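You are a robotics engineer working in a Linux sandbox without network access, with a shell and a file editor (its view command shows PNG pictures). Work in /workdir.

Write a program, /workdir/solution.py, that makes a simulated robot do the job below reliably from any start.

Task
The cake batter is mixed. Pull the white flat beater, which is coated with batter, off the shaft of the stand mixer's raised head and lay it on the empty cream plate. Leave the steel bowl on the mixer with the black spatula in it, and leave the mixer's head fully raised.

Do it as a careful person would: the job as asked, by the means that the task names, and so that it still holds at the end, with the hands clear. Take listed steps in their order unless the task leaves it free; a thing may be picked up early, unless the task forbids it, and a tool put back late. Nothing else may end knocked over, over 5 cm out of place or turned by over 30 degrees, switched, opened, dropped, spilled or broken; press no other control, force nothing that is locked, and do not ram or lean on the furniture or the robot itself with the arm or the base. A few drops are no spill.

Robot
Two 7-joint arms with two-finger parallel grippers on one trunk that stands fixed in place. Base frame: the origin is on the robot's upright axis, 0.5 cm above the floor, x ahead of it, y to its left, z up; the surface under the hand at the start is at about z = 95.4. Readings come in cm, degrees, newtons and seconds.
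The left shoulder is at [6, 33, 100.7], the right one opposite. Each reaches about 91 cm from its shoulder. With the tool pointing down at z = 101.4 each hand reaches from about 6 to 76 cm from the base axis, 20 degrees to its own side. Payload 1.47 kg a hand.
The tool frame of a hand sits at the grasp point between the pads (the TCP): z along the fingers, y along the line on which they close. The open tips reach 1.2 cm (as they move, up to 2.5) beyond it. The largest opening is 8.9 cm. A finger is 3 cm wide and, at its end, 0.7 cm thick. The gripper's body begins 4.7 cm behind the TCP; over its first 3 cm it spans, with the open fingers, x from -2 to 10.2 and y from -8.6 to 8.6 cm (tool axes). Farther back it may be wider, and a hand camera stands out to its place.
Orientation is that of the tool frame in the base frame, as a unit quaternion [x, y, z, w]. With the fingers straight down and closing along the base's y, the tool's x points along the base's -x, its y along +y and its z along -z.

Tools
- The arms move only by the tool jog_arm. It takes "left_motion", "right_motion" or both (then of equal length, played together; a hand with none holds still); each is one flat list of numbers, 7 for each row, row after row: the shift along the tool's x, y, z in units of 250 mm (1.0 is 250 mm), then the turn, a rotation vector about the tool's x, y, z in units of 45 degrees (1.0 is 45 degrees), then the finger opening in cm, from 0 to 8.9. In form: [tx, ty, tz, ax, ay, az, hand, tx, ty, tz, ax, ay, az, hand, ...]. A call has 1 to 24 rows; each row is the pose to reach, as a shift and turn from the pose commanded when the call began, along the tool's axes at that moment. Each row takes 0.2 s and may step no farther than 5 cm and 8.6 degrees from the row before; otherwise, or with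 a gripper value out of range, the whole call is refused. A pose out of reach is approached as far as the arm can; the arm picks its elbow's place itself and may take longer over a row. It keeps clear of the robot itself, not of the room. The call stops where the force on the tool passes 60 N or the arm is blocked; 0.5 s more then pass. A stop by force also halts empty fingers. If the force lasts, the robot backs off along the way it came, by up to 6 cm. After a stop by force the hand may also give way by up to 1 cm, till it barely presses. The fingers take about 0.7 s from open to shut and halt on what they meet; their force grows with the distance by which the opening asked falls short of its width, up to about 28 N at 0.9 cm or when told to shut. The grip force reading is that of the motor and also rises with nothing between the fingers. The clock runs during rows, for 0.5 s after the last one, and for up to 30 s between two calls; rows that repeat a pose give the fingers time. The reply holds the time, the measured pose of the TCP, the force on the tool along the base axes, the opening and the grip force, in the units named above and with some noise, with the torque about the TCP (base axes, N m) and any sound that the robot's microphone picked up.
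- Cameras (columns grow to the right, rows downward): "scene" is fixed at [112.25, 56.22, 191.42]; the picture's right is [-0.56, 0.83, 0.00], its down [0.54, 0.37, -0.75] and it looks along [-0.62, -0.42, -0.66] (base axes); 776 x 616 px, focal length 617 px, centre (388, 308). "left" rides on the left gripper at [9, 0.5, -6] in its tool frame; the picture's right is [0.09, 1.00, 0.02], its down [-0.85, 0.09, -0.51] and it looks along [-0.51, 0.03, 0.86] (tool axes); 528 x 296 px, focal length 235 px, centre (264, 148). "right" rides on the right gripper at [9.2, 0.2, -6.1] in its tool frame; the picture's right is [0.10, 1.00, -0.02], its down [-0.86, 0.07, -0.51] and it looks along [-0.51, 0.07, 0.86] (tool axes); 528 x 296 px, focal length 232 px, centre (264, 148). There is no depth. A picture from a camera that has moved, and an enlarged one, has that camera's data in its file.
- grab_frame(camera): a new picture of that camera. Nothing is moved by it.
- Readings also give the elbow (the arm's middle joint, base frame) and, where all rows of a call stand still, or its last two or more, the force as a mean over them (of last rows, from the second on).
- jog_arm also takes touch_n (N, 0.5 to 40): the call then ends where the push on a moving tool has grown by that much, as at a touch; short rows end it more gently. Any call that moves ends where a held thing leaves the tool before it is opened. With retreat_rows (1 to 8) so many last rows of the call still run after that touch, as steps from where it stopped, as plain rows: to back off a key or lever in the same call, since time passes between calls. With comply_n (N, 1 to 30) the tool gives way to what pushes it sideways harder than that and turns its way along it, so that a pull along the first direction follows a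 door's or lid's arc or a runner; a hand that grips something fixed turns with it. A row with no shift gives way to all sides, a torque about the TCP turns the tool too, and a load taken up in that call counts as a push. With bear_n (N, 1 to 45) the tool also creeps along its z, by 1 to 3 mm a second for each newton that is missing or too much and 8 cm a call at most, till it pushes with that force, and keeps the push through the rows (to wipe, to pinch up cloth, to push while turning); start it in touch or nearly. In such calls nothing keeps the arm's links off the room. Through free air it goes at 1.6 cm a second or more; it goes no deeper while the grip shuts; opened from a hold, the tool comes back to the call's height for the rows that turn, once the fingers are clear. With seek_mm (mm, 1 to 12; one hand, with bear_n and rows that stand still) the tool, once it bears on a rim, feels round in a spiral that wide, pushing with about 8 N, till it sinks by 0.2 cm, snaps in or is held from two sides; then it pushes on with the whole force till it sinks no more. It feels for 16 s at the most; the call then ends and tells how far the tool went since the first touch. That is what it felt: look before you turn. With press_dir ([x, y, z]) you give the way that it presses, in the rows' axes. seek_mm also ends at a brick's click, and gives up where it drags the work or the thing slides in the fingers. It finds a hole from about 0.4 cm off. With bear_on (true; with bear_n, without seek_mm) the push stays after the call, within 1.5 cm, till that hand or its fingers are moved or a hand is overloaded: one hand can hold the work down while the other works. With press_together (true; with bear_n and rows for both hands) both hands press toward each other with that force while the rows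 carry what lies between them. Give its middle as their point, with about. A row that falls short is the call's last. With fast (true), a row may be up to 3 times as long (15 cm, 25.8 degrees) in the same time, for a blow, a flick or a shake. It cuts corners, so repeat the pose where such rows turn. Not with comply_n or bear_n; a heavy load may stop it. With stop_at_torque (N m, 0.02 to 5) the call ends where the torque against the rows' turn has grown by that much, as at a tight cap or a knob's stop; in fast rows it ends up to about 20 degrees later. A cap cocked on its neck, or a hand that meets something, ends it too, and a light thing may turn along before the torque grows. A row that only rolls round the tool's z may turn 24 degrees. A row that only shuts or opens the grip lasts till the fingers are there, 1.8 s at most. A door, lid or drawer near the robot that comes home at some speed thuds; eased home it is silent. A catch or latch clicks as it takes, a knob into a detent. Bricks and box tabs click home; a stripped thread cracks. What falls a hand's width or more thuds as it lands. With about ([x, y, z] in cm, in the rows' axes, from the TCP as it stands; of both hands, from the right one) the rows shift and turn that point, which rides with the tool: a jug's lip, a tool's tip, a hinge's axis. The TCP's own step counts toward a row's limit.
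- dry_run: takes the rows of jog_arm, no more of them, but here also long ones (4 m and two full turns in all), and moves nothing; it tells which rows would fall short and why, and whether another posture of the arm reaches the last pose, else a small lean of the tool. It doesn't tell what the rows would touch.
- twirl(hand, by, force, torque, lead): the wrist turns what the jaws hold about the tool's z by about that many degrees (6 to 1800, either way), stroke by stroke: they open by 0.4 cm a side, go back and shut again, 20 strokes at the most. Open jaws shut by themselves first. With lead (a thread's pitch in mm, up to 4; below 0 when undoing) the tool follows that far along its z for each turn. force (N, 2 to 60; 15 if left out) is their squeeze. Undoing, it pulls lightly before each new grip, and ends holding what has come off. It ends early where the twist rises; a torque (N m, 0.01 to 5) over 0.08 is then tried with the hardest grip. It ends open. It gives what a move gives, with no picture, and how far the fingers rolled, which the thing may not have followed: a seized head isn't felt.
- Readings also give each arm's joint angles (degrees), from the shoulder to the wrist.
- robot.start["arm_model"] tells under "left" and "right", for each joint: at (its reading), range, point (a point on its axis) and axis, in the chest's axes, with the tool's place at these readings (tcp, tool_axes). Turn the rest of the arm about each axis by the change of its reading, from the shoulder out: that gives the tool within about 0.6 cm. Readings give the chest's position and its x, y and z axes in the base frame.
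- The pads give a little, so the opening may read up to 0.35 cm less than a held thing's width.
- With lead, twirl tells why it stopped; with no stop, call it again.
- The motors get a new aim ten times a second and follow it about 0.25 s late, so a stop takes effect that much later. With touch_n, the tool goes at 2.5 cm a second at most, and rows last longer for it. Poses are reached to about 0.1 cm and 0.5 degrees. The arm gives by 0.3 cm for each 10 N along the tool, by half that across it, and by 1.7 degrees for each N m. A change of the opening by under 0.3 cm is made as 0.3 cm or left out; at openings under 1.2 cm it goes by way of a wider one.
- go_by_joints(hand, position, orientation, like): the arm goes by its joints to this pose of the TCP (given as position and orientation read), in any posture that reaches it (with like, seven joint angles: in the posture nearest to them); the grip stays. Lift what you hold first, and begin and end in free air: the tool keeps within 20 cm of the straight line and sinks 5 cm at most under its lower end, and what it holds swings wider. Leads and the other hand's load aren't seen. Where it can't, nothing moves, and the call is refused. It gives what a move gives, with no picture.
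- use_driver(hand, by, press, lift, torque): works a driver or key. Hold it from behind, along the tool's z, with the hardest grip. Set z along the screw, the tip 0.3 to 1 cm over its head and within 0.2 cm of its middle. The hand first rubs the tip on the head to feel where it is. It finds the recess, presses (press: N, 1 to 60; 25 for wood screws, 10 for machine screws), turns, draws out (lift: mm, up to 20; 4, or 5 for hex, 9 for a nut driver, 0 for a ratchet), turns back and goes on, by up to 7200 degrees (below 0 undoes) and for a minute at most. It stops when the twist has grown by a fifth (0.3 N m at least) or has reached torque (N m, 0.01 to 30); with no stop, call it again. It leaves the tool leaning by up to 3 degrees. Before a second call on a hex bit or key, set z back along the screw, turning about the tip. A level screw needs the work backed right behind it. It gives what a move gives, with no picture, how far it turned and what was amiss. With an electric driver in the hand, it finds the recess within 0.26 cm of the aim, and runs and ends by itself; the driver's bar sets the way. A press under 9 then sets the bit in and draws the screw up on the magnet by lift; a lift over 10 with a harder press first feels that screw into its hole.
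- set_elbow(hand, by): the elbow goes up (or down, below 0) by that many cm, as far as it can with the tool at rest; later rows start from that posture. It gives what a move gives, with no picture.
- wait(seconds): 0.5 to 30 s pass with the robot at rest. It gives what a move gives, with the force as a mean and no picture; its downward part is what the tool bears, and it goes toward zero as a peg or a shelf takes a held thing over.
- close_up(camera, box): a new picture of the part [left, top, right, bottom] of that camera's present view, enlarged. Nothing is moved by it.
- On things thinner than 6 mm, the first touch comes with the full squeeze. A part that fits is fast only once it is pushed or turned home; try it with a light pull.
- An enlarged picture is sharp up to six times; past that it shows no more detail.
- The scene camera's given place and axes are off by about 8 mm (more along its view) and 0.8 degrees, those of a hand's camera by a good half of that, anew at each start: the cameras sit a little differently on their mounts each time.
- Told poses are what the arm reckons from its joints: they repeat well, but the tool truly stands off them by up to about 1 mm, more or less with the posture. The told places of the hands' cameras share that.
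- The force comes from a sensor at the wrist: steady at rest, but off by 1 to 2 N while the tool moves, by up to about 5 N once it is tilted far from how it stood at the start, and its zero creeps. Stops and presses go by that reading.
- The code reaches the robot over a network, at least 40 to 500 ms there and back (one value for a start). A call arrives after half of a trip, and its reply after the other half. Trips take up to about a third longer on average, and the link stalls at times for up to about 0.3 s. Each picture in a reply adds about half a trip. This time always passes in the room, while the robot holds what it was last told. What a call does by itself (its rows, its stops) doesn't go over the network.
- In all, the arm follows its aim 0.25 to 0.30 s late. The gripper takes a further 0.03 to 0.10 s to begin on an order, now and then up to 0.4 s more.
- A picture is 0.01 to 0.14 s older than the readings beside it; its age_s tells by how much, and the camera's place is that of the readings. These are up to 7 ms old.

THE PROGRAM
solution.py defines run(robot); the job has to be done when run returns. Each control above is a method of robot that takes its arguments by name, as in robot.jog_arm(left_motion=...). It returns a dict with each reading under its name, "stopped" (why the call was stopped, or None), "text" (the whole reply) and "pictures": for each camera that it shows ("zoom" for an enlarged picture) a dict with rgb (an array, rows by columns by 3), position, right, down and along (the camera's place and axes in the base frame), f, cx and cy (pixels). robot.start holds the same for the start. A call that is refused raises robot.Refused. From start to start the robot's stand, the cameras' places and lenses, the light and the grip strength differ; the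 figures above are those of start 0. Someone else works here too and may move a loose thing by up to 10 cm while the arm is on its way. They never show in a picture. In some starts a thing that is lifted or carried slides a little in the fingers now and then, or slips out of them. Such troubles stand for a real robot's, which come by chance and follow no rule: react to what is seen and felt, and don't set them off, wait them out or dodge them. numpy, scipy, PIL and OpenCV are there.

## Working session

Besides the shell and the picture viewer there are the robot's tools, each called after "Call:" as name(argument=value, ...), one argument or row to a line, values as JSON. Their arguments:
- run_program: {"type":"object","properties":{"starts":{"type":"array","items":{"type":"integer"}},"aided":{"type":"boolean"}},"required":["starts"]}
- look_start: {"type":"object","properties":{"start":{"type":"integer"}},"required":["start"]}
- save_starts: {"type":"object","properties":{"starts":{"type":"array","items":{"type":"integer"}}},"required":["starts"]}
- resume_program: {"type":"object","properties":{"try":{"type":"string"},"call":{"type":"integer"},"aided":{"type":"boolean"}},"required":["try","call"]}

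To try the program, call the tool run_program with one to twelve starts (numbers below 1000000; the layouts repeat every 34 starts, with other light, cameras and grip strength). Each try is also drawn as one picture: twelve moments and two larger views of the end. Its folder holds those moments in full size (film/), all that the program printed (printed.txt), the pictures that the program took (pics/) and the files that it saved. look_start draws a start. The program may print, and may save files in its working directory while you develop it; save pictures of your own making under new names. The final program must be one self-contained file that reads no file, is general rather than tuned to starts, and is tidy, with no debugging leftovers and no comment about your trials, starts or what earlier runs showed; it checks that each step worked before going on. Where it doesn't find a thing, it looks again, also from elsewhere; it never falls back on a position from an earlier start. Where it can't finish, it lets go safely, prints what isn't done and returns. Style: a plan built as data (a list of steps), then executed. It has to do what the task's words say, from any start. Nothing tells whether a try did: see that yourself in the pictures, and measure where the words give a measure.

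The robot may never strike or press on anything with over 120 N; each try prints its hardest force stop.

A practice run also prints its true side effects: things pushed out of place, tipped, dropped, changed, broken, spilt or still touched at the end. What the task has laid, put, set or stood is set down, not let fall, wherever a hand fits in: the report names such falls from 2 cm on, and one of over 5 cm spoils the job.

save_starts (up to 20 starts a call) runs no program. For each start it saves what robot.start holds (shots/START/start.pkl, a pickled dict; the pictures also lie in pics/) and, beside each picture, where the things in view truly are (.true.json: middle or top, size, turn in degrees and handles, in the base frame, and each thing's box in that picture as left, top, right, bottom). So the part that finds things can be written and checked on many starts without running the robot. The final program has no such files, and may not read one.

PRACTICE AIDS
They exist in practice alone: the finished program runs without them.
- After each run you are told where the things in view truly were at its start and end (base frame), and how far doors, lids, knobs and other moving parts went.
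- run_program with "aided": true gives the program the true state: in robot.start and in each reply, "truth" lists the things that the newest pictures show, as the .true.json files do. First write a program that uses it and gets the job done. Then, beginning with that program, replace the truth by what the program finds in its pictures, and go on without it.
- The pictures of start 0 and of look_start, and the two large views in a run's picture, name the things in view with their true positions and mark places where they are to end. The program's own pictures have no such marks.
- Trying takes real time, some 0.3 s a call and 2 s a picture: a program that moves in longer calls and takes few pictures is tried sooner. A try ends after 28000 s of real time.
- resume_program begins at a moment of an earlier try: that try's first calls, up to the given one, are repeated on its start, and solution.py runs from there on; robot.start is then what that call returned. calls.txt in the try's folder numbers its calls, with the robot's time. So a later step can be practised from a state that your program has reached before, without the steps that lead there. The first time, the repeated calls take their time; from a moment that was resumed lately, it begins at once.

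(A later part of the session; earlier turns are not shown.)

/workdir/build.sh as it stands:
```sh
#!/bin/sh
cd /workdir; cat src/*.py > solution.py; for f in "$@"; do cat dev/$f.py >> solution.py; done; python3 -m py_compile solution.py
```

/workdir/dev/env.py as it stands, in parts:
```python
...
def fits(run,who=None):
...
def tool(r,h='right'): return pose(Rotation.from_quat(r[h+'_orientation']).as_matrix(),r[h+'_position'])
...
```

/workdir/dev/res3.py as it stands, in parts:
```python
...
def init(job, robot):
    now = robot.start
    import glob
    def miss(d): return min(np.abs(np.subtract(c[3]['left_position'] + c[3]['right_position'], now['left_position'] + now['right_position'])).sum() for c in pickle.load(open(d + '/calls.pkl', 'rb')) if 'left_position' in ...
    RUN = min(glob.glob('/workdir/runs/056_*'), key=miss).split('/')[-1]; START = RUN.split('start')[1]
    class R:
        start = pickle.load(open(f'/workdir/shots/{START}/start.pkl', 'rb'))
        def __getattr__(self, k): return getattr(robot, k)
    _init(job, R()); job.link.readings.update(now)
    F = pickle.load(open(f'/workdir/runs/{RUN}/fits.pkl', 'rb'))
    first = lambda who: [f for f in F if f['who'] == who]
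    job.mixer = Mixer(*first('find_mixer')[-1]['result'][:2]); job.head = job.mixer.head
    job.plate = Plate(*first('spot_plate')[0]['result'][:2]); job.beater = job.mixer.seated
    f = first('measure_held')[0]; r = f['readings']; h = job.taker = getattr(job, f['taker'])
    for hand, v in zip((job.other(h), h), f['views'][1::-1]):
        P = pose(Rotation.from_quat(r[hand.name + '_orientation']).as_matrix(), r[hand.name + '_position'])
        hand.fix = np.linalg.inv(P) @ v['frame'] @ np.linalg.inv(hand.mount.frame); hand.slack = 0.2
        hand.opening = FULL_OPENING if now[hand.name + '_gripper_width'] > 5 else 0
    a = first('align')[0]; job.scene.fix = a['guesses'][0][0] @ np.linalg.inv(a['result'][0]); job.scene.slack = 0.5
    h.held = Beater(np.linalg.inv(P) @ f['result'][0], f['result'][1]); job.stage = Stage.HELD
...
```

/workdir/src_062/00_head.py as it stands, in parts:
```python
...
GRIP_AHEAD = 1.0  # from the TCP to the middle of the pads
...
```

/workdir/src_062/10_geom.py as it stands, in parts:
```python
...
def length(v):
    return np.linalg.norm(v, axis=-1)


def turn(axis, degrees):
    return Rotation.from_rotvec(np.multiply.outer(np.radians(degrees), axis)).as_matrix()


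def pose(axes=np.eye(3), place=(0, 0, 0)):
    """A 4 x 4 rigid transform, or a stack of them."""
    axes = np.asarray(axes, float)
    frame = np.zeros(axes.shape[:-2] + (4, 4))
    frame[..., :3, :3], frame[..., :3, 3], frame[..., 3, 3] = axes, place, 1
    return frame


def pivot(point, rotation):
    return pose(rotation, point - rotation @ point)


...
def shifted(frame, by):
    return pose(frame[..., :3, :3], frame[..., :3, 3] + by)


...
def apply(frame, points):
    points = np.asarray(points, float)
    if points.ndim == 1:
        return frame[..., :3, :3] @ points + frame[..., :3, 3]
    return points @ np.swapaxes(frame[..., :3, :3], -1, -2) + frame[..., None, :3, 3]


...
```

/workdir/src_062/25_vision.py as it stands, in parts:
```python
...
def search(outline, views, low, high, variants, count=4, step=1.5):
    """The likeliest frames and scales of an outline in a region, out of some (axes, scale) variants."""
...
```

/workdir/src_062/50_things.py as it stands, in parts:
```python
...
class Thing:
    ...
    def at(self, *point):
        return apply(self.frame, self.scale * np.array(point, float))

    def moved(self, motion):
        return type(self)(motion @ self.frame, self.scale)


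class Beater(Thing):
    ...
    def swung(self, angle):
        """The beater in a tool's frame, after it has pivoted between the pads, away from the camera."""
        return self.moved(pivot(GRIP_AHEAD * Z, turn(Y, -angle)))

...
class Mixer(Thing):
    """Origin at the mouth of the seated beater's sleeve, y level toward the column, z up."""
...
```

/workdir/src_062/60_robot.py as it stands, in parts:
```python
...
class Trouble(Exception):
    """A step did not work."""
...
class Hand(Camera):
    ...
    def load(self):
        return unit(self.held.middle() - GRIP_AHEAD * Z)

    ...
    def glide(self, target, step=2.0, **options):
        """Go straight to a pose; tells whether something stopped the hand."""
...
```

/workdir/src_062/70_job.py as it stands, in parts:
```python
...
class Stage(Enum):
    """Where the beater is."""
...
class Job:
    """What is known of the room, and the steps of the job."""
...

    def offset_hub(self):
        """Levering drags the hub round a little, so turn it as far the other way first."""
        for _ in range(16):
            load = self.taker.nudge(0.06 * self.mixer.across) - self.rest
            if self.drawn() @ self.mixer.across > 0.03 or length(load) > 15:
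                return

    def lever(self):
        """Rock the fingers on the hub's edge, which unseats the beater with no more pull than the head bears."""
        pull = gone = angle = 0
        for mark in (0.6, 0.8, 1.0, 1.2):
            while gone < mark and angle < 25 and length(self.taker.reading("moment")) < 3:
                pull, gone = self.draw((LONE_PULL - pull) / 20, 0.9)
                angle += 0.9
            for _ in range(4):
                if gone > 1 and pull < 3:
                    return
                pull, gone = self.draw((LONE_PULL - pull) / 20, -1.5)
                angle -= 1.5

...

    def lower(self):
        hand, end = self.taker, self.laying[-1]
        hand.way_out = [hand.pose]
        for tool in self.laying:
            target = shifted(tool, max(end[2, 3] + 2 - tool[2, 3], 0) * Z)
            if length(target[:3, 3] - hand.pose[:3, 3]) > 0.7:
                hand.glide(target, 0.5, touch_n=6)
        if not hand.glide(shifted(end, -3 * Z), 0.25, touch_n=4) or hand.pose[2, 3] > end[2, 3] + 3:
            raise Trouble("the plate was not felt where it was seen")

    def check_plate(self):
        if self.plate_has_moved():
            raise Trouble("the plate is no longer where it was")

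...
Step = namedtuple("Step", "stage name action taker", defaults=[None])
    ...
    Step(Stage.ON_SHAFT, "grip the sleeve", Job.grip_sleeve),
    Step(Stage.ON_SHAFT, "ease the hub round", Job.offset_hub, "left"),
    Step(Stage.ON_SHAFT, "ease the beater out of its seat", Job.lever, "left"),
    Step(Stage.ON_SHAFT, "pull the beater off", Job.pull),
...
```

View /workdir/runs/062_start6833/film.png

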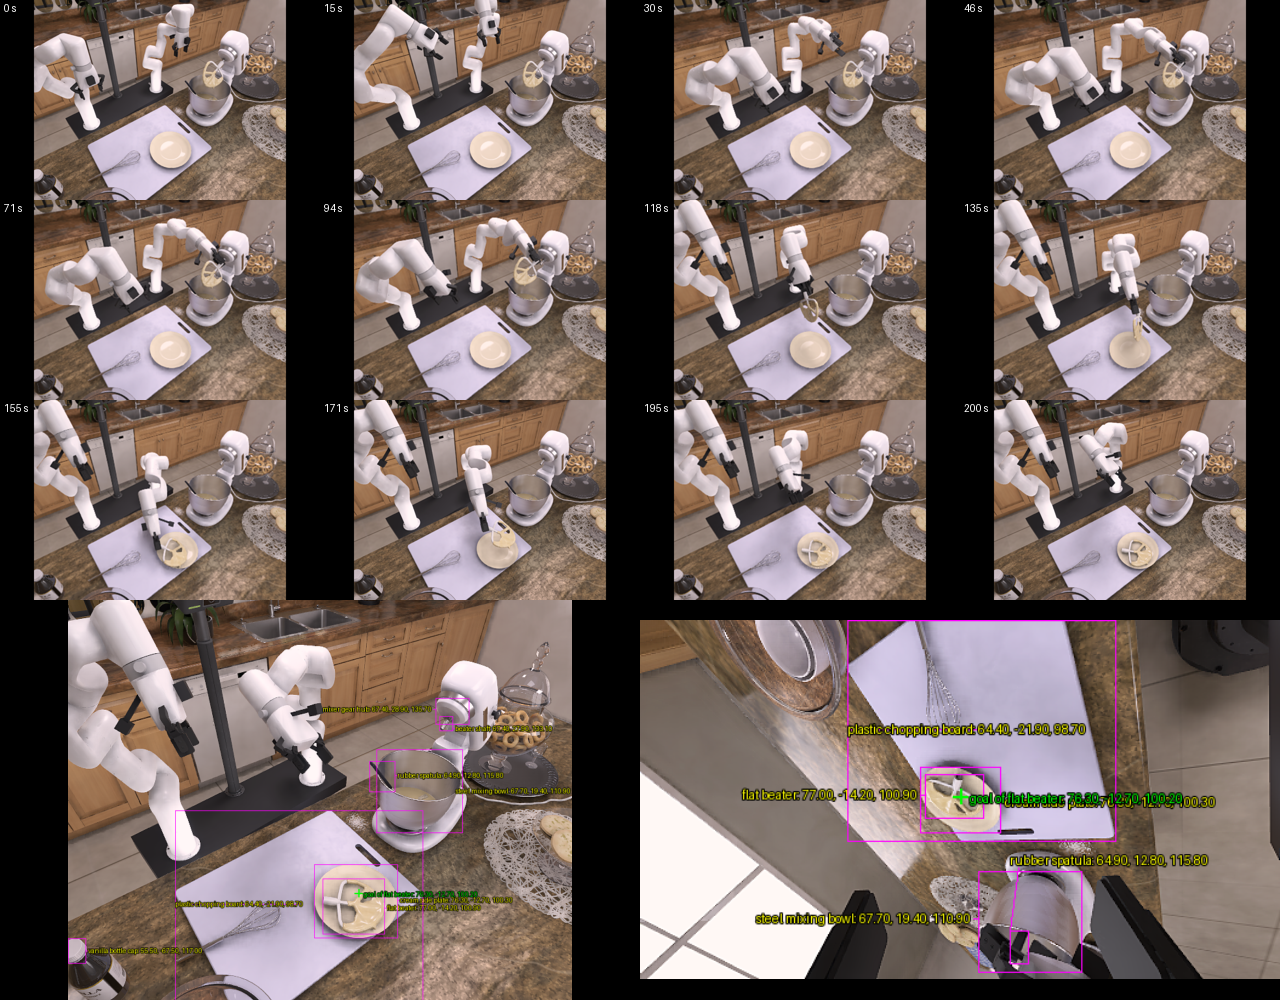

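```bash
cd /workdir && cat dev/lone.py; grep -l "ease the hub" runs/*/dev_log.txt | tr '\n' ' '; cat > dev/lone2.py <<'E'
import sys,glob,re
for f in sorted(sum((glob.glob('/workdir/runs/'+a+'*/dev_log.txt') for a in sys.argv[1:]),[])):
    t=open(f).read()
    if 'ease the beater' not in t or 'SHAFT' not in t: continue
    sh=0; out=[]; n=0; step=''
    for l in t.split('\n'):
        m=re.search(r'SHAFT (-?[\d.]+)',l)
        if m: sh=float(m.group(1))
        if 'PULL d' in l: n+=1
        if l.startswith('STEP'):
            if any(k in step for k in ('feel for','grip the','ease','pull')): out.append('%s:%.1f(%d)'%(step.split()[3][:4] if 'ease' in step else step.split()[1],sh,n))
            step=l; n=0
    p=re.findall(r'pitch (-?\d+) roll (-?\d+) grip at \[(.*?)\]',t)
    print(f.split('/')[3],*out,'end %.1f'%sh,'pitch',[x[0] for x in p], 'at', p[0][2] if p else '')
E
python dev/lone2.py 03 04 05
```

```text
exec(open('/workdir/dev/env.py').read())
for d in sys.argv[1:]:
    C=pickle.load(open(f'/workdir/runs/{d}/calls.pkl','rb'))
    f=[x for x in fits(d,'find_mixer')][-1]; m=Mixer(*f['result'][:2]); R=m.head.frame[:3,:3]
    k=max(i for i,c in enumerate(C) if c[0]=='grip the sleeve')
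    G=tool(C[k][3],'left'); rest=np.array([c for c in C[:k] if c[1]=='wait'][-1][3]['left_contact_force'])
    print('==',d)
    for c in C[k-3:]:
        if not any(w in c[0] for w in ('grip the sl','ease','pull','feel')): break
        r=c[3]; P=tool(r,'left'); T={t['name']:t for t in r.get('truth') or []}
        dd=(apply(P,1.5*Z)-apply(G,1.5*Z))@R; rot=Rotation.from_matrix(P[:3,:3]@G[:3,:3].T).as_rotvec(degrees=True)@R
        print(c[0][:4],'d %5.2f %5.2f %5.2f'%tuple(dd),'rot %4.1f %4.1f %4.1f'%tuple(rot),'F %3.0f %3.0f %3.0f'%tuple((r['left_contact_force']-rest)@R),'M %.1f'%length(r['left_moment']),'sh',T.get('beater shaft',{}).get('now'),'POP' if 'pop' in r['text'] else '')
runs/045_start376/dev_log.txt runs/045_start410/dev_log.txt runs/045_start444/dev_log.txt runs/045_start478/dev_log.txt runs/045_start512/dev_log.txt runs/045_start546/dev_log.txt runs/046_start410/dev_log.txt runs/046_start580/dev_log.txt runs/046_start614/dev_log.txt runs/046_start648/dev_log.txt runs/046_start682/dev_log.txt runs/046_start716/dev_log.txt runs/047_start478/dev_log.txt runs/047_start580/dev_log.txt runs/047_start648/dev_log.txt runs/047_start716/dev_log.txt runs/047_start750/dev_log.txt runs/047_start784/dev_log.txt runs/050_start3470/dev_log.txt runs/056_start3467/dev_log.txt runs/056_start3470/dev_log.txt runs/056_start3504/dev_log.txt 033_start2 feel:0.0(0) grip:0.1(0) beat:14.3(18) pull:14.3(2) end 8.0 pitch [] at 
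033_start70 feel:0.0(0) grip:-0.1(0) beat:7.4(21) pull:7.4(2) end 7.4 pitch ['-18', '-58', '-65'] at -1.46 -0.18  0.46
034_start36 feel:0.0(0) grip:0.0(0) beat:-21.6(19) pull:-21.6(3) end -21.6 pitch [] at 
035_start104 feel:0.0(0) grip:0.4(0) beat:4.7(15) pull:4.7(2) end 4.7 pitch ['-18', '-19'] at -0.24 -0.37  0.33
035_start2 feel:0.0(0) grip:0.2(0) beat:8.5(21) end 8.7 pitch [] at 
035_start36 feel:0.0(0) grip:0.3(0) beat:8.4(20) end 4.0 pitch [] at 
036_start172 feel:0.0(0) grip:0.0(0) beat:9.3(16) pull:9.3(2) end 9.3 pitch ['-14', '-16'] at -0.5  -0.14  0.32
036_start2 feel:0.0(0) grip:0.1(0) beat:3.6(17) pull:3.6(2) end 3.6 pitch ['-14', '-15'] at -0.57 -0.37  0.7 
036_start36 feel:0.0(0) grip:0.0(0) beat:0.3(17) pull:0.3(2) end 0.3 pitch ['-17', '-15'] at -0.29 -0.11  0.26
040_start240 feel:0.0(0) grip:-0.1(0) beat:7.9(35) pull:7.9(2) end 7.9 pitch ['-24', '-22'] at -0.37 -0.4   0.16
044_start308 feel:0.0(0) grip:0.0(0) beat:3.4(18) pull:3.4(2) grip:3.4(0) end 3.4 pitch ['-19', '-26', '-30'] at -0.41 -0.08  0.21
044_start342 feel:0.0(0) grip:2.5(0) feel:3.6(0) grip:5.9(0) beat:11.7(27) pull:11.7(3) end 11.7 pitch ['-28', '-29'] at  0.2  -1.22  0.26
045_start376 feel:0.0(0) grip:0.2(0) hub:-0.4(5) beat:3.7(17) pull:3.7(2) end 3.7 pitch ['-14', '-13'] at -0.37 -0.22  0.38
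045_start410 feel:0.0(0) grip:-0.2(0) hub:-0.5(6) beat:7.6(22) pull:7.6(2) end 7.6 pitch ['-20', '-19'] at -0.12 -0.07  0.19
045_start444 feel:0.0(0) grip:0.9(0) hub:-0.9(6) beat:4.0(20) pull:4.0(2) end 4.0 pitch ['-15', '-25'] at -0.55 -0.14  0.45
045_start478 feel:0.0(0) grip:-0.1(0) hub:-2.1(4) beat:4.7(20) pull:4.7(2) end 4.7 pitch ['-22', '-25'] at -0.27 -0.24  0.21
045_start512 feel:0.0(0) grip:-0.1(0) hub:-0.8(5) beat:2.7(15) pull:2.7(3) end 2.7 pitch ['-17', '-15', '-15'] at -0.34 -0.17  0.24
045_start546 feel:0.0(0) grip:0.0(0) hub:-1.6(6) beat:5.2(20) pull:5.2(4) end 5.2 pitch ['-16', '-16'] at -0.44  0.04  0.5 
046_start410 feel:0.0(0) grip:-0.1(0) hub:-2.7(9) beat:3.3(20) pull:3.3(2) end 3.3 pitch ['-20', '-17'] at -0.24 -0.01  0.23
046_start580 feel:0.0(0) grip:-0.1(0) hub:-2.9(11) beat:8.2(19) pull:8.4(2) end 8.4 pitch ['-20', '-68', '-72'] at -0.49 -0.28  0.18
046_start614 feel:0.0(0) grip:0.1(0) hub:-2.3(8) beat:-1.2(20) pull:-1.2(2) end -1.2 pitch ['-16', '-15'] at -0.29 -0.05  0.35
046_start648 feel:0.0(0) grip:-0.2(0) hub:-1.4(11) beat:9.0(20) pull:9.0(2) end 9.0 pitch ['-16', '-16'] at -0.36 -0.23  0.25
046_start682 feel:0.0(0) grip:0.1(0) hub:-2.7(7) beat:-5.7(18) pull:-5.7(2) end -5.7 pitch ['-14', '-14'] at -0.45 -0.14  0.43
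046_start716 feel:0.0(0) grip:0.1(0) hub:-2.7(6) beat:1.8(17) pull:1.8(2) end 1.8 pitch ['-16', '-17'] at -0.64 -0.09  0.46
047_start478 feel:0.0(0) grip:0.9(0) hub:-0.9(9) beat:-0.6(17) pull:-0.6(2) end -0.6 pitch ['-16', '-18'] at -0.34 -0.14  0.38
047_start580 feel:0.0(0) grip:0.0(0) hub:-3.6(7) beat:-6.3(17) pull:-6.3(2) end -6.3 pitch ['-16', '-16'] at -0.51 -0.18  0.37
047_start648 feel:0.0(0) grip:0.0(0) hub:-1.1(8) beat:-3.5(15) pull:-3.5(2) end -3.5 pitch ['-14', '-14'] at -0.3  -0.28  0.33
047_start716 feel:0.0(0) grip:0.0(0) hub:-1.5(7) beat:2.6(13) pull:5.4(4) end 5.4 pitch ['-16', '-16'] at -0.54 -0.05  0.39
047_start750 feel:0.0(0) grip:0.7(0) hub:-2.5(6) beat:-4.6(14) pull:-4.6(4) end -4.6 pitch ['-15', '-13'] at -0.2  -0.11  0.31
047_start784 feel:0.1(0) grip:0.4(0) hub:-0.7(5) beat:0.0(18) pull:0.0(2) end 0.0 pitch ['-18', '-21'] at -0.06  0.05  0.28
050_start3470 feel:0.0(0) grip:0.1(0) hub:-2.0(8) beat:2.8(18) pull:2.8(3) end 2.8 pitch ['-19', '-18'] at -0.38 -0.07  0.34
056_start3467 feel:-0.0(0) grip:0.4(0) hub:-3.5(9) beat:1.5(21) pull:1.5(2) end 1.5 pitch ['-16', '-63', '-62'] at -0.49 -0.15  0.51
056_start3470 feel:0.0(0) grip:0.5(0) hub:-2.1(8) beat:-0.6(17) pull:-0.6(2) end -0.6 pitch ['-23', '-97', '-98', '-36', '-51', '-52'] at -0.18  0.24  0.25
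056_start3504 feel:0.0(0) grip:0.5(0) hub:-3.4(7) beat:-4.0(14) pull:-4.0(3) end -4.0 pitch ['-15', '-13'] at -0.3  -0.25  0.45
```

```bash
cd /workdir && python dev/lone.py 047_start580 047_start716 056_start3467 | grep -v "^feel"; ./build.sh wrap
```

```text
== 047_start580
grip d  0.00  0.00  0.00 rot  0.0  0.0  0.0 F   0  -0   0 M 0.1 sh 0.0 
ease d  0.00  0.00 -0.00 rot  0.1  0.1  0.0 F  -2  -0   0 M 0.1 sh 0.0 
ease d  0.00  0.00 -0.00 rot  0.1  0.1  0.0 F  -5   0  -0 M 0.2 sh -0.1 
ease d  0.01 -0.00 -0.00 rot  0.1  0.1 -0.0 F  -8   0   0 M 0.2 sh -0.2 
ease d  0.01 -0.00 -0.00 rot  0.1  0.1 -0.0 F  -8   0  -0 M 0.2 sh -0.3 
ease d  0.02  0.00  0.01 rot  0.1  0.1 -0.0 F -10   1  -1 M 0.2 sh -0.8 
ease d  0.03  0.00  0.00 rot  0.1  0.3 -0.0 F -13   1  -1 M 0.3 sh -1.6 
ease d  0.05  0.00  0.00 rot  0.1  0.3 -0.0 F -15   1  -1 M 0.3 sh -3.6 
ease d  0.05 -0.01  0.00 rot -0.0  0.2 -0.4 F  -2   4   1 M 0.2 sh -3.8 
ease d  0.05 -0.01 -0.01 rot -0.2 -0.1 -0.8 F   1   5   2 M 0.2 sh -3.6 
ease d  0.04 -0.03 -0.00 rot -0.3 -0.2 -1.7 F  -1   7   1 M 0.2 sh -3.6 
ease d  0.04 -0.05 -0.01 rot -0.3 -0.0 -2.7 F   1   6   1 M 0.2 sh -3.7 
ease d  0.05 -0.07 -0.01 rot -0.0 -0.0 -3.5 F   1   7   1 M 0.3 sh -3.7 
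ease d  0.05 -0.08 -0.01 rot -0.5  0.1 -4.4 F   1   7   1 M 0.3 sh -3.8 
ease d  0.05 -0.14 -0.01 rot -0.2  0.1 -5.1 F  -2   7  -1 M 0.3 sh -4.5 
ease d  0.05 -0.19 -0.00 rot -0.4  0.2 -6.1 F   0   6   1 M 0.3 sh -4.6 
ease d  0.05 -0.21 -0.00 rot -0.3  0.4 -6.6 F   2   6   1 M 0.2 sh -4.9 
ease d  0.06 -0.29  0.00 rot -0.4  0.2 -7.6 F  -0   6   1 M 0.4 sh -5.9 
ease d  0.08 -0.39 -0.01 rot -0.4  0.4 -8.2 F  -1   6  -0 M 1.1 sh -7.0 
ease d  0.09 -0.45 -0.00 rot -0.4 -0.0 -9.1 F   1   7  -0 M 0.3 sh -7.3 
ease d  0.10 -0.52  0.00 rot -0.2 -0.0 -10.0 F  -1   6  -1 M 0.8 sh -7.3 
ease d  0.09 -0.58 -0.00 rot -0.5  0.5 -10.7 F   2   6   0 M 0.6 sh -6.5 
ease d  0.07 -0.70 -0.02 rot -0.6  0.2 -11.8 F  -1   7  -0 M 0.3 sh -6.4 
ease d  0.05 -1.02 -0.00 rot -0.9  0.1 -11.5 F  -0   4  -1 M 0.2 sh -6.3 
ease d  0.04 -1.67  0.04 rot -0.5 -0.0 -10.5 F   0  -0   0 M 0.2 sh -6.3 POP
pull d  0.02 -1.78  0.08 rot -0.5 -0.0 -10.5 F   0  -0  -0 M 0.2 sh -6.3 
pull d  0.04 -4.61  0.12 rot -0.5 -0.0 -10.5 F   0   0   0 M 0.2 sh -6.3 
== 047_start716
grip d  0.00  0.00  0.00 rot  0.0  0.0  0.0 F   1   0   1 M 0.2 sh -0.0 
ease d  0.00  0.00 -0.00 rot  0.1  0.1  0.0 F   1   0   2 M 0.2 sh 0.0 
ease d  0.01 -0.00 -0.00 rot  0.1  0.1 -0.1 F  -2  -0   1 M 0.2 sh -0.0 
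ease d  0.01  0.00  0.00 rot  0.2  0.2 -0.1 F  -4   1   0 M 0.3 sh -0.2 
ease d  0.01 -0.00 -0.00 rot  0.1  0.1 -0.1 F  -6   1   1 M 0.2 sh -0.2 
ease d  0.01 -0.00 -0.00 rot  0.1  0.1 -0.1 F  -6   1   1 M 0.3 sh -0.3 
ease d  0.03  0.00  0.00 rot  0.1  0.3 -0.0 F  -9   1   0 M 0.3 sh -1.4 
ease d  0.04  0.00  0.00 rot  0.1  0.3 -0.0 F  -9   1   0 M 0.3 sh -1.5 
ease d  0.04 -0.01  0.00 rot -0.1  0.3 -0.4 F  -6   5   2 M 0.3 sh -2.0 
ease d  0.03 -0.02 -0.01 rot -0.3  0.2 -0.9 F  -1   6   2 M 0.3 sh -2.0 
ease d  0.04 -0.04 -0.01 rot -0.2  0.3 -2.3 F  -1   6   2 M 0.3 sh -2.0 
ease d  0.01 -0.06 -0.01 rot -0.3  0.2 -2.6 F  -0   8   2 M 0.2 sh -2.0 
ease d  0.01 -0.08 -0.00 rot -0.3  0.6 -3.7 F  -1   7   1 M 0.3 sh -2.1 
ease d  0.02 -0.09  0.00 rot -0.3  0.2 -4.6 F   2   7   1 M 0.3 sh -2.1 
ease d  0.02 -0.17  0.00 rot -0.5  0.2 -5.8 F  -2   6   1 M 0.6 sh -2.2 
ease d  0.02 -0.19 -0.00 rot -0.4  0.2 -6.1 F   0   7   0 M 0.2 sh -2.4 
ease d  0.02 -0.28  0.01 rot -0.3  0.3 -7.1 F  -1   6   0 M 0.4 sh -1.8 
ease d  0.03 -0.34  0.01 rot -0.3  0.4 -7.9 F   2   6   1 M 0.3 sh -1.7 
ease d  0.04 -0.41  0.01 rot -0.5  0.5 -9.1 F   2   7   0 M 0.3 sh -1.5 
ease d  0.06 -0.43  0.03 rot -0.4  0.3 -9.8 F  -1   5  -1 M 0.3 sh -1.8 
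ease d -0.10 -1.30  0.01 rot -0.7  0.2 -11.7 F   2  -1  -0 M 0.3 sh 2.6 POP
pull d -0.08 -1.45  0.05 rot -0.6  0.3 -11.7 F   0   0  -0 M 0.3 sh 5.4 
pull d -0.04 -1.47  0.10 rot -0.8  0.2 -11.8 F  -1   1  -1 M 0.3 sh 5.4 
pull d -0.01 -1.65  0.19 rot -0.7  0.1 -11.7 F   0   0  -0 M 0.3 sh 5.4 
pull d  0.02 -4.58  0.17 rot -0.7  0.2 -11.9 F   0   0  -0 M 0.3 sh 5.4 
== 056_start3467
grip d  0.00  0.00  0.00 rot  0.0  0.0  0.0 F   1   0   3 M 0.1 sh 0.4 
ease d  0.00  0.01 -0.00 rot -0.0 -0.1 -0.1 F   0   0   3 M 0.2 sh 0.4 
ease d  0.00  0.01 -0.01 rot  0.0  0.0  0.0 F  -2   0   3 M 0.1 sh 0.4 
ease d -0.00  0.00 -0.00 rot -0.1 -0.1 -0.2 F  -3   0   2 M 0.2 sh 0.4 
ease d -0.00  0.00 -0.00 rot -0.1 -0.1 -0.2 F  -5   0   2 M 0.1 sh 0.3 
ease d  0.01  0.00 -0.00 rot -0.0 -0.1 -0.2 F  -8  -1   2 M 0.1 sh -0.1 
ease d  0.01  0.00 -0.00 rot -0.0 -0.1 -0.2 F  -8  -1   2 M 0.1 sh -0.2 
ease d  0.03  0.01  0.00 rot -0.0 -0.0 -0.3 F -10  -1   2 M 0.1 sh -0.9 
ease d  0.03  0.01  0.00 rot -0.0 -0.0 -0.3 F -10  -1   2 M 0.1 sh -1.1 
ease d  0.06  0.00  0.00 rot  0.1  0.1 -0.3 F -12  -1   1 M 0.1 sh -3.5 
ease d  0.06  0.00 -0.00 rot -0.1  0.0 -0.7 F  -3   3   2 M 0.2 sh -3.7 
ease d  0.05 -0.00 -0.00 rot -0.2 -0.0 -1.2 F  -2   4   2 M 0.2 sh -3.7 
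ease d  0.06 -0.01 -0.00 rot -0.0 -0.0 -2.0 F  -1   6   2 M 0.2 sh -4.1 
ease d  0.06 -0.03 -0.00 rot -0.4  0.2 -2.9 F  -2   6   1 M 0.2 sh -4.2 
ease d  0.06 -0.05 -0.00 rot -0.5  0.2 -3.6 F   1   6   2 M 0.3 sh -4.0 
ease d  0.06 -0.07 -0.01 rot -0.5  0.0 -4.6 F  -1   7   1 M 0.3 sh -3.9 
ease d  0.06 -0.09 -0.01 rot -0.3 -0.0 -5.4 F   1   7   1 M 0.3 sh -3.8 
ease d  0.06 -0.09 -0.01 rot -0.3  0.1 -5.6 F  -2   7   1 M 0.5 sh -3.9 
ease d  0.06 -0.13 -0.01 rot -0.2 -0.1 -6.5 F   0   6   0 M 0.7 sh -3.8 
ease d  0.06 -0.19 -0.00 rot -0.5  0.1 -7.2 F   0   7  -0 M 0.6 sh -3.3 
ease d  0.06 -0.22  0.01 rot -0.1 -0.0 -7.9 F   0   7   0 M 0.9 sh -2.6 
ease d  0.05 -0.29  0.01 rot -0.4  0.2 -8.7 F  -0   6  -0 M 0.9 sh -1.8 
ease d  0.05 -0.33 -0.00 rot -0.4  0.2 -9.5 F  -0   7   1 M 0.8 sh -1.2 
ease d  0.03 -0.49  0.01 rot -0.7  0.1 -11.3 F   1   6   0 M 0.4 sh -0.3 
ease d  0.02 -0.51 -0.00 rot -0.7  0.3 -11.6 F   0   7  -0 M 0.5 sh 0.0 
ease d  0.05 -0.61  0.01 rot -0.8  0.1 -13.0 F   0   7   0 M 0.4 sh 0.2 
ease d  0.04 -0.65  0.01 rot -0.8  0.1 -13.3 F  -0   6   0 M 0.7 sh 0.5 
ease d  0.03 -0.66  0.01 rot -0.9  0.2 -13.6 F  -1   6  -0 M 1.1 sh 0.9 
ease d  0.01 -0.67  0.02 rot -0.4 -0.1 -13.9 F  -1   6   0 M 1.4 sh 1.3 
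ease d -0.11 -0.79  0.05 rot -0.9  0.1 -15.5 F  -6   6  -1 M 1.0 sh 1.6 
ease d -0.17 -1.83  0.12 rot -1.0  0.1 -16.7 F   0   0   0 M 0.1 sh 1.5 POP
pull d -0.19 -2.00  0.15 rot -1.0  0.1 -16.7 F  -0   0   0 M 0.1 sh 1.5 
pull d -0.20 -4.64  0.22 rot -1.0  0.1 -16.7 F  -0   0  -0 M 0.1 sh 1.5 
```

Call:
run_program(
  starts=[6802,6833],
  aided=true,
)

```text
start 6802: the program ran to its end; ended at 233 s after 137 calls; force stops 0; side effects: mixer shaft was changed; picture: runs/063_start6802/film.png
truly, at the start (base frame, cm): flat beater middle [76.1, 27.4, 126.0], turned 50.0 degrees; cream side plate middle [80.6, -9.0, 98.3], turned 51.0 degrees; vanilla bottle cap middle [54.9, -62.6, 114.7], turned 176.0 degrees; vanilla bottle middle [54.9, -62.6, 105.6], turned 176.0 degrees; wire whisk middle [69.9, -31.2, 99.0], turned 69.0 degrees
truly, at the end (base frame, cm): flat beater middle [80.7, -9.4, 98.6], turned -78.0 degrees; cream side plate middle [80.5, -9.0, 98.3], turned 49.0 degrees; rubber spatula middle [73.4, 19.6, 113.5], turned -109.0 degrees; plastic chopping board middle [72.7, -14.5, 96.7], turned 85.0 degrees; steel mixing bowl middle [76.1, 26.0, 108.6], turned 84.0 degrees; beater shaft middle [76.0, 34.3, 130.5], turned to -9.1 degrees (shut 0.0, open 360.0); vanilla bottle cap middle [54.9, -62.6, 114.7], turned 176.0 degrees; mixer gear hub middle [75.9, 35.3, 133.0], turned to -3.8 degrees (shut 0.0, open 360.0); wire whisk middle [69.9, -31.2, 99.0], turned 69.0 degrees; stand mixer middle [75.8, 35.8, 108.3], turned 92.0 degrees; vanilla bottle middle [54.9, -62.6, 105.6], turned 176.0 degrees
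truly, parts that move: mixer gear hub turns from 0 (shut) to 360 (open) degrees: 0 at the start, -3.8 to 0.2 on the way, -3.8 at the end; beater shaft turns from 0 (shut) to 360 (open) degrees: 0 at the start, -9.1 to 0.5 on the way, -9.1 at the end; mixer head turns from 0 (shut) to 57 (open) degrees: 57 at the start, 56.8 to 57 on the way, 57 at the end; mixer speed dial turns from 0 (shut) to 180 (open) degrees: 0 at the start, 0 to 0 on the way, 0 at the end
done: the beater lies on the plate

start 6833: the program ran to its end; ended at 151 s after 129 calls; force stops 0; side effects: none; picture: runs/063_start6833/film.png
truly, at the start (base frame, cm): flat beater middle [67.6, 20.9, 128.6], turned 50.0 degrees; cream side plate middle [73.4, -15.2, 100.3], turned 12.0 degrees; mixer head middle [67.0, 39.9, 132.0], turned to 57.0 degrees (shut 0.0, open 57.0); beater shaft middle [67.4, 27.9, 133.1], turned to -0.0 degrees (shut 0.0, open 360.0); mixer gear hub middle [67.4, 28.9, 135.7], turned to -0.0 degrees (shut 0.0, open 360.0); striped dish cloth middle [52.7, 53.8, 98.4], its own corners [[59.4, 45.3, 98.2], [59.6, 45.9, 98.3], [59.3, 46.0, 98.5], [58.7, 45.6, 98.7]], 26% lying open; rubber spatula middle [64.9, 12.8, 115.8], turned -109.0 degrees; wire whisk middle [63.2, -41.7, 100.8], turned 75.0 degrees; stand mixer middle [67.3, 29.4, 110.5], turned 92.0 degrees; steel mixing bowl middle [67.7, 19.4, 110.9], turned 84.0 degrees; plastic chopping board middle [64.4, -21.9, 98.7], turned 85.0 degrees; vanilla bottle cap middle [55.5, -67.5, 117.0], turned 149.0 degrees; mixer speed dial middle [74.6, 41.0, 133.8], turned to -0.0 degrees (shut 0.0, open 180.0); vanilla bottle middle [55.5, -67.5, 107.7], turned 149.0 degrees
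truly, at the end (base frame, cm): flat beater middle [73.6, -15.9, 100.9], turned -59.0 degrees; cream side plate middle [73.3, -14.8, 100.3], turned 12.0 degrees; rubber spatula middle [64.9, 12.8, 115.8], turned -109.0 degrees; plastic chopping board middle [64.4, -21.9, 98.7], turned 85.0 degrees; steel mixing bowl middle [67.7, 19.4, 110.9], turned 84.0 degrees; beater shaft middle [67.4, 27.9, 133.1], turned to -1.6 degrees (shut 0.0, open 360.0); mixer gear hub middle [67.4, 28.9, 135.7], turned to -0.6 degrees (shut 0.0, open 360.0); vanilla bottle cap middle [55.5, -67.5, 117.0], turned 149.0 degrees
truly, parts that move: mixer head turns from 0 (shut) to 57 (open) degrees: 57 at the start, 56.6 to 57 on the way, 57 at the end; beater shaft turns from 0 (shut) to 360 (open) degrees: -0 at the start, -3.3 to 0.2 on the way, -1.6 at the end; mixer gear hub turns from 0 (shut) to 360 (open) degrees: -0 at the start, -1.4 to 0.1 on the way, -0.6 at the end; mixer speed dial turns from 0 (shut) to 180 (open) degrees: -0 at the start, -0 to -0 on the way, 0 at the end
done: the beater lies on the plate
```

```bash
cd /workdir && python dev/lone.py 063_start6802; python dev/lone2.py 063; python - <<'E'
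exec(open('/workdir/dev/env.py').read())
import glob,re
for f in sorted(glob.glob('/workdir/runs/0[4-6]*/dev_log.txt')):
    t=open(f).read(); d=f.split('/')[3]
    if 'ease the hub' not in t or 'SHAFT' not in t: continue
    try: C=pickle.load(open(f'/workdir/runs/{d}/calls.pkl','rb'))
    except Exception as e: continue
    fm=[x for x in fits(d,'find_mixer')][-1]; m=Mixer(*fm['result'][:2]); R=m.head.frame[:3,:3]
    k=max(i for i,c in enumerate(C) if c[0]=='grip the sleeve')
    G=tool(C[k][3],'left'); rest=np.array([c for c in C[:k] if c[1]=='wait'][-1][3]['left_contact_force'])
    z=G[:3,2]@R
    sh=lambda c:{t['name']:t for t in c[3].get('truth') or []}.get('beater shaft',{}).get('now')
    L=[c for c in C[k:] if 'ease the beater' in c[0]]; H=[c for c in C[k:] if 'ease the hub' in c[0]]
    F=np.mean([(c[3]['left_contact_force']-rest)@R for c in L[3:-1]],0)
    g=re.findall(r'cpu .* (\(.*\))',t)[-1]
    print(d,g,'z ang %.1f'%np.degrees(np.arctan2(z[2],z[0])),'F',F.round(1),'grip',C[k][3]['left_grip_force'],'pre',sh(H[-1]),'drift %.1f'%(sh(L[-1])-sh(H[-1])),'n',len(L))
E
```

```text
== 063_start6802
feel d  0.09 -1.31 -0.12 rot -0.2  0.2 -0.1 F   0  -0   0 M 0.2 sh 0.0 
feel d  0.07  0.12 -0.06 rot -0.1  0.1 -0.0 F   0  -1  -0 M 0.2 sh 0.0 
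feel d -0.02  0.01 -0.11 rot -0.2  0.2 -0.1 F   0  -0  -0 M 0.2 sh 0.0 
grip d  0.00  0.00  0.00 rot  0.0  0.0  0.0 F   1   1   3 M 0.4 sh 0.5 
ease d  0.00  0.00  0.00 rot  0.0  0.0  0.0 F  -1   0   3 M 0.3 sh 0.5 
ease d  0.00  0.00  0.00 rot  0.0  0.0  0.0 F  -4   1   2 M 0.3 sh 0.5 
ease d  0.00  0.00  0.00 rot  0.0  0.0  0.0 F  -6   0   3 M 0.3 sh 0.4 
ease d  0.01 -0.00 -0.00 rot -0.0  0.2 -0.0 F  -9   1   2 M 0.2 sh 0.2 
ease d  0.01 -0.00 -0.00 rot -0.0  0.2 -0.0 F  -9   1   2 M 0.2 sh 0.2 
ease d  0.02 -0.00 -0.01 rot  0.1  0.3 -0.0 F -14   1   1 M 0.2 sh -0.4 
ease d  0.02 -0.00 -0.01 rot  0.1  0.3 -0.0 F -14   1   2 M 0.2 sh -0.7 
ease d  0.05 -0.01 -0.00 rot  0.0  0.3  0.1 F -16   1   1 M 0.2 sh -2.8 
ease d  0.06 -0.05  0.01 rot -0.2 -0.1 -0.6 F  -1   4   4 M 0.3 sh -4.2 
ease d  0.06 -0.07  0.01 rot -0.2 -0.1 -1.5 F  -2   5   3 M 0.3 sh -4.4 
ease d  0.07 -0.09  0.01 rot -0.2  0.1 -2.2 F   2   6   3 M 0.4 sh -4.5 
ease d  0.06 -0.12  0.00 rot -0.0  0.1 -2.9 F  -1   6   2 M 0.4 sh -4.6 
ease d  0.06 -0.14  0.01 rot -0.3  0.1 -3.9 F   1   7   2 M 0.5 sh -4.9 
ease d  0.07 -0.21 -0.02 rot -0.1  0.2 -4.6 F  -3   6   1 M 0.7 sh -5.4 
ease d  0.07 -0.27 -0.02 rot -0.0  0.1 -5.5 F  -0   6   2 M 0.7 sh -5.5 
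ease d  0.07 -0.35  0.00 rot -0.3  0.2 -6.2 F   1   5   2 M 1.0 sh -5.4 
ease d  0.07 -0.41  0.01 rot -0.1  0.5 -6.9 F  -1   7  -1 M 0.5 sh -6.0 
ease d  0.08 -0.47  0.02 rot -0.2  0.3 -7.9 F   1   6   1 M 0.5 sh -6.7 
ease d  0.09 -0.52  0.01 rot -0.1  0.3 -8.6 F  -2   6  -1 M 1.0 sh -6.8 
ease d  0.09 -0.60  0.01 rot -0.1  0.3 -9.4 F   3   7   1 M 0.6 sh -7.2 
ease d  0.10 -0.66  0.01 rot -0.3  0.4 -10.1 F  -2   6  -1 M 0.8 sh -7.5 
ease d  0.10 -0.72  0.02 rot -0.1  0.1 -10.8 F  -0   5   1 M 1.1 sh -8.1 
ease d  0.08 -0.76  0.02 rot -0.9  0.2 -10.6 F   3   8   1 M 0.4 sh -8.2 
ease d  0.08 -1.64  0.16 rot -0.5  0.4 -10.1 F  -1  -1  -1 M 0.2 sh -9.0 POP
pull d  0.03 -1.70  0.32 rot -0.4  0.2 -10.0 F  -0  -0   0 M 0.2 sh -9.1 
pull d  0.02 -4.59  0.34 rot -0.4  0.2 -10.0 F   0   0  -0 M 0.2 sh -9.1 
063_start6802 feel:0.0(0) grip:0.5(0) hub:-2.8(8) beat:-9.0(16) pull:-9.1(2) end -9.1 pitch ['-12', '-19'] at -0.67 -0.4   0.4 
063_start6833 feel:-0.0(0) grip:0.2(0) hub:-1.5(8) beat:-1.6(13) pull:-1.6(2) end -1.6 pitch ['-15', '-21'] at -0.54 -0.14  0.39
045_start376 (31, -13) z ang -4.8 F [-0.2  6.3  0.5] grip 28.7 pre -0.4 drift 4.1 n 17
045_start410 (18, -13) z ang 7.5 F [0.  6.6 0.6] grip 27.2 pre -0.5 drift 8.1 n 22
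045_start444 (31, -13) z ang -3.4 F [-0.4  6.6  0.4] grip 27.8 pre -0.9 drift 4.9 n 20
045_start478 (18, -13) z ang 7.8 F [-0.1  6.4  0.6] grip 27.6 pre -2.1 drift 6.8 n 20
045_start512 (18, -13) z ang 7.3 F [-0.   6.4  0.5] grip 27.3 pre -0.8 drift 3.5 n 15
045_start546 (29, -13) z ang -1.5 F [1.7 7.4 1.3] grip 27.4 pre -1.6 drift 6.8 n 20
046_start410 (18, -13) z ang 7.5 F [-0.1  6.4  0.7] grip 26.9 pre -2.7 drift 6.0 n 20
046_start580 (18, -13) z ang 7.6 F [-0.1  6.5 -0.5] grip 27.6 pre -2.9 drift 11.1 n 19
046_start614 (29, -13) z ang -2.5 F [1.  7.  1.1] grip 27.9 pre -2.3 drift 1.1 n 20
046_start648 (18, -13) z ang 7.9 F [-0.3  6.6  0.3] grip 27.8 pre -1.4 drift 10.4 n 20
046_start682 (31, -13) z ang -4.1 F [-0.1  6.3  0.2] grip 27.8 pre -2.7 drift -3.0 n 18
046_start716 (31, -13) z ang -4.4 F [-0.2  6.4 -0. ] grip 27.7 pre -2.7 drift 4.5 n 17
047_start478 (31, -13) z ang -4.3 F [-0.2  6.2  0.5] grip 27.7 pre -0.9 drift 0.3 n 17
047_start580 (30, -13) z ang -3.6 F [0.2 6.2 0.2] grip 28.1 pre -3.6 drift -2.7 n 17
047_start648 (30, -13) z ang -3.1 F [-0.1  6.4  0.2] grip 28.2 pre -1.1 drift -2.4 n 15
047_start716 (30, -13) z ang -3.4 F [-0.   6.6  0.5] grip 28.0 pre -1.5 drift 4.1 n 13
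047_start750 (30, -13) z ang -3.4 F [-0.1  6.4  0.5] grip 27.7 pre -2.5 drift -2.1 n 14
047_start784 (30, -13) z ang -3.6 F [-0.3  6.5  0.6] grip 28.4 pre -0.7 drift 0.7 n 18
050_start3470 (29, -13) z ang -2.1 F [-0.1  6.6  0.4] grip 24.8 pre -2.0 drift 4.8 n 18
056_start3467 (30, -13) z ang -4.0 F [-0.5  6.4  0.4] grip 28.2 pre -3.5 drift 5.0 n 21
056_start3470 (29, -13) z ang -1.7 F [-0.1  6.4  0.5] grip 24.9 pre -2.1 drift 1.5 n 17
056_start3504 (31, -13) z ang -4.5 F [-0.2  6.2  0.6] grip 27.8 pre -3.4 drift -0.6 n 14
063_start6802 (29, -13) z ang -2.7 F [-0.1  6.3  0.8] grip 28.2 pre -2.8 drift -6.2 n 16
063_start6833 (30, -13) z ang -4.0 F [-0.6  5.7  0.9] grip 19.8 pre -1.5 drift -0.1 n 13
```

```bash
cd /workdir && cat > dev/lone3.py <<'E'
exec(open('/workdir/dev/env.py').read())
import glob,re
rows=[]
for f in sorted(sum((glob.glob('/workdir/runs/'+a+'*/dev_log.txt') for a in sys.argv[1:]),[])):
    t=open(f).read(); d=f.split('/')[3]
    if 'ease the beater' not in t or 'SHAFT' not in t: continue
    try: C=pickle.load(open(f'/workdir/runs/{d}/calls.pkl','rb'))
    except Exception as e: continue
    fm=[x for x in fits(d,'find_mixer')][-1]; m=Mixer(*fm['result'][:2]); R=m.head.frame[:3,:3]
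    k=max(i for i,c in enumerate(C) if c[0]=='grip the sleeve')
    G=tool(C[k][3],'left'); rest=np.array([c for c in C[:k] if c[1]=='wait'][-1][3]['left_contact_force'])
    sh=lambda c:{t['name']:t for t in c[3].get('truth') or []}.get('beater shaft',{}).get('now')
    L=[c for c in C[k:] if 'ease the beater' in c[0]]
    out=[]
    for c in L:
        P=tool(c[3],'left'); dd=(apply(P,Z)-apply(G,Z))@R; rot=Rotation.from_matrix(P[:3,:3]@G[:3,:3].T).as_rotvec(degrees=True)@R
        if 'pop' in c[3]['text'] or dd[1]<-0.75 or sh(c) is None: break
        out.append((dd[0],dd[1],rot[2],((c[3]['left_contact_force']-rest)@R)[0],sh(c)))
    rows+=out[2:]
    g=re.findall(r'cpu .* (\(.*\))',t)[-1]
    print(d[:3],d[9:],g[:3],*['%d/%.0f/%.0f'%(o[0]*100,o[3],o[4]) for o in out[::-2][::-1][-7:]],'=',sh(L[-1]) if L else None)
A=np.array(rows)
for cols in ([0],[0,1],[0,2],[0,1,2]):
    M=A[:,cols]; c=np.linalg.lstsq(M,A[:,4],rcond=None)[0]; late=A[:,1]<-0.45
    print(cols,c.round(2),'resid late %.2f'%(M@c-A[:,4])[late].std(),'raw %.2f'%A[late,4].std())
E
python dev/lone3.py 04 05 06
```

```text
040 240 (18 -5/1/4 -5/-4/6 -12/-0/6 -9/-1/6 -8/-4/6 -10/-1/6 -8/-1/5 = 7.9
044 308 (24 2/-1/0 2/-0/0 5/-0/0 7/-1/0 6/-2/1 6/-0/2 5/-8/3 = 3.4
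044 342 (30 -19/0/4 -19/-4/3 -19/1/3 -19/-1/2 -22/1/2 -22/0/2 -32/-7/6 = 11.7
045 376 (31 1/0/0 2/-0/0 1/1/0 2/-2/1 2/-3/2 0/-0/3 -2/-0/4 = 3.7
045 410 (18 2/0/0 4/0/1 6/1/1 7/1/2 4/1/6 3/-0/8 2/0/8 = 7.6
045 444 (31 4/-2/-2 4/-0/-2 3/-0/-1 5/-0/0 2/-1/2 1/-1/3 -1/-1/4 = 4.0
045 478 (18 10/1/-3 8/-0/-3 7/-1/-3 9/1/-2 8/1/-0 6/-1/2 5/0/5 = 4.7
045 512 (18 1/-0/-1 1/-1/-1 1/1/-1 3/-1/-1 2/1/-1 2/1/2 1/-1/3 = 2.7
045 546 (29 5/-0/-2 6/-3/-2 8/4/-2 9/-2/-2 12/3/-1 9/9/2 3/3/5 = 5.2
046 410 (18 7/-1/-3 7/-1/-3 7/0/-2 8/1/-2 9/-2/-1 10/0/2 9/-2/3 = 3.3
046 580 (18 6/-0/-2 7/-1/-2 7/-0/-1 6/-1/0 5/-0/3 3/-0/4 0/-0/6 = 8.2
046 614 (29 8/-1/-3 9/-4/-3 9/-3/-4 14/-1/-6 12/5/-5 10/9/-2 8/1/-1 = -1.2
046 648 (18 0/-0/0 1/-0/2 4/3/2 4/-1/3 3/3/6 2/-1/8 0/-2/9 = 9.0
046 682 (31 4/1/-4 5/1/-5 11/-1/-6 10/-0/-7 11/1/-8 11/-1/-6 8/-2/-6 = -5.7
046 716 (31 3/1/-3 4/-1/-3 3/-2/-3 6/1/-2 5/1/-1 5/-1/-0 3/-2/1 = 1.8
047 478 (31 4/-0/-1 7/1/-1 9/-2/-1 9/-4/-2 9/0/-2 11/1/-2 9/0/-1 = -0.6
047 580 (30 4/-1/-4 5/1/-4 6/-2/-4 6/2/-5 10/-1/-7 12/-1/-7 10/-1/-6 = -6.3
047 648 (30 0/2/-0 1/-1/-1 2/1/-1 3/-0/-2 4/1/-3 6/-1/-4 6/-0/-4 = -3.5
047 716 (30 3/-1/-2 1/-0/-2 2/2/-2 2/0/-2 4/2/-2 8/-1/-2 = 2.6
047 750 (30 4/-1/-3 6/-0/-3 8/0/-4 8/1/-4 8/1/-5 11/1/-5 10/1/-5 = -4.6
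047 784 (30 6/-1/-1 6/-1/-1 5/0/-0 6/1/-1 9/2/-2 7/-2/-1 5/-2/-0 = 0.0
050 3470 (29 6/-0/-2 6/-0/-2 6/-1/-2 7/2/-2 8/1/-1 8/2/1 8/1/2 = 2.8
056 3467 (30 7/-2/-4 7/0/-3 7/-0/-2 5/1/-0 8/0/0 6/-1/1 -6/-6/2 = 1.5
056 3470 (29 8/-2/-3 9/-0/-3 9/-0/-3 9/2/-2 12/-0/-2 14/-1/-1 17/-0/-1 = -0.6
056 3504 (31 6/-2/-4 7/1/-4 8/0/-4 7/-1/-4 7/-1/-5 8/-1/-5 9/-0/-4 = -4.0
063 6802 (29 6/2/-4 7/1/-5 8/-0/-6 8/-1/-6 10/-2/-7 12/-2/-8 11/3/-8 = -9.0
063 6833 (30 4/-4/-2 5/-1/-3 6/-1/-3 6/-1/-3 5/-1/-3 5/-0/-2 = -1.6
[0] [-26.97] resid late 3.47 raw 4.54
[0, 1] [-33.36  -3.8 ] resid late 3.33 raw 4.54
[0, 2] [-30.87  -0.1 ] resid late 3.29 raw 4.54
[0, 1, 2] [-33.67  -5.78   0.08] resid late 3.42 raw 4.54
```

```bash
cd /workdir && python - <<'E'
import re
p='src/70_job.py'; t=open(p).read()
a=t.index('    def offset_hub(self):'); b=t.index('    def lever(self):')
t=t[:a]+t[b:]
t=t.replace('''    Step(Stage.ON_SHAFT, "ease the hub round", Job.offset_hub, "left"),\n''','')
a=t.index('    def lower(self):'); b=t.index('    def check_plate(self):')
t=t[:a]+'''    def sink_to(self, tool, force):
        """Go toward a pose till the push grows by a force, but stay a little over where the laying ends."""
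        target = shifted(tool, max(self.laying[-1, 2, 3] + 2 - tool[2, 3], 0) * Z)
        if length(target[:3, 3] - self.taker.pose[:3, 3]) > 0.7:
            self.taker.glide(target, 0.5, touch_n=force)

    def lower(self):
        """Feel for the plate with the beater's lowest point, follow the arc from there, and feel for it again."""
        hand, first, end = self.taker, self.laying[0], self.laying[-1]
        hand.way_out = [hand.pose]
        self.sink_to(shifted(first, -2 * Z), 3)
        for tool in shifted(self.laying, min(hand.pose[2, 3] - first[2, 3], 0.5) * Z):
            self.sink_to(tool, 6)
        if not hand.glide(shifted(end, -3 * Z), 0.25, touch_n=4) or hand.pose[2, 3] > end[2, 3] + 3:
            raise Trouble("the plate was not felt where it was seen")

'''+t[b:]
open(p,'w').write(t)
p='src/50_things.py'; t=open(p).read()
t=t.replace('return self.moved(pivot(GRIP_AHEAD * Z, turn(Y, -angle)))','return self.moved(pivot(self.at(0, -1.2, 0), turn(Y, -angle)))')
t=t.replace('after it has pivoted between the pads, away','after its sleeve has pivoted between the pads, away')
open(p,'w').write(t)
p='dev/res3.py'; t=open(p).read()
t=t.replace("RUN = min(glob.glob('/workdir/runs/056_*'), key=miss).split('/')[-1];","RUN = min(glob.glob('/workdir/runs/056_*'), key=miss); RUN = (RUN if miss(RUN) < 1 else open('/workdir/dev/RUN.txt').read().strip()).split('/')[-1];")
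open(p,'w').write(t)
E
echo 063_start6833 > dev/RUN.txt; ./build.sh wrap res3; awk 'length>120' src/*.py; sed -n 84,125p runs/062_start6833/calls.txt | tr '\n' ';'
```

```text
84 102.0 s go_by_joints;85 103.1 s go_by_joints;86 104.2 s go_by_joints;87 105.3 s go_by_joints;88 106.4 s go_by_joints;89 107.5 s go_by_joints;90 108.5 s go_by_joints;91 109.6 s wait;92 112.5 s go_by_joints;93 113.6 s go_by_joints;94 114.7 s go_by_joints;95 115.7 s go_by_joints;96 117.5 s go_by_joints;97 118.4 s go_by_joints;98 119.6 s go_by_joints;99 120.7 s go_by_joints;100 121.8 s go_by_joints;101 123.7 s go_by_joints;102 124.8 s wait;103 124.8 s grab_frame;104 124.8 s grab_frame;105 124.9 s grab_frame;106 125.0 s close_up;107 127.4 s grab_frame;108 127.5 s grab_frame;109 127.6 s grab_frame;110 131.4 s go_by_joints;111 132.6 s go_by_joints;112 133.7 s go_by_joints;113 134.8 s wait;114 134.8 s grab_frame;115 134.9 s grab_frame;116 134.9 s grab_frame;117 135.0 s close_up;118 137.5 s grab_frame;119 137.5 s grab_frame;120 137.6 s grab_frame;121 142.8 s jog_arm;122 144.5 s jog_arm;123 146.6 s jog_arm;124 148.4 s jog_arm;125 150.9 s jog_arm;
```

Call:
save_starts(
  starts=[6833],
)

```text
shots/6833: start.pkl, pics/000_scene.true.json, pics/000_right.true.json, pics/000_left.true.json
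```

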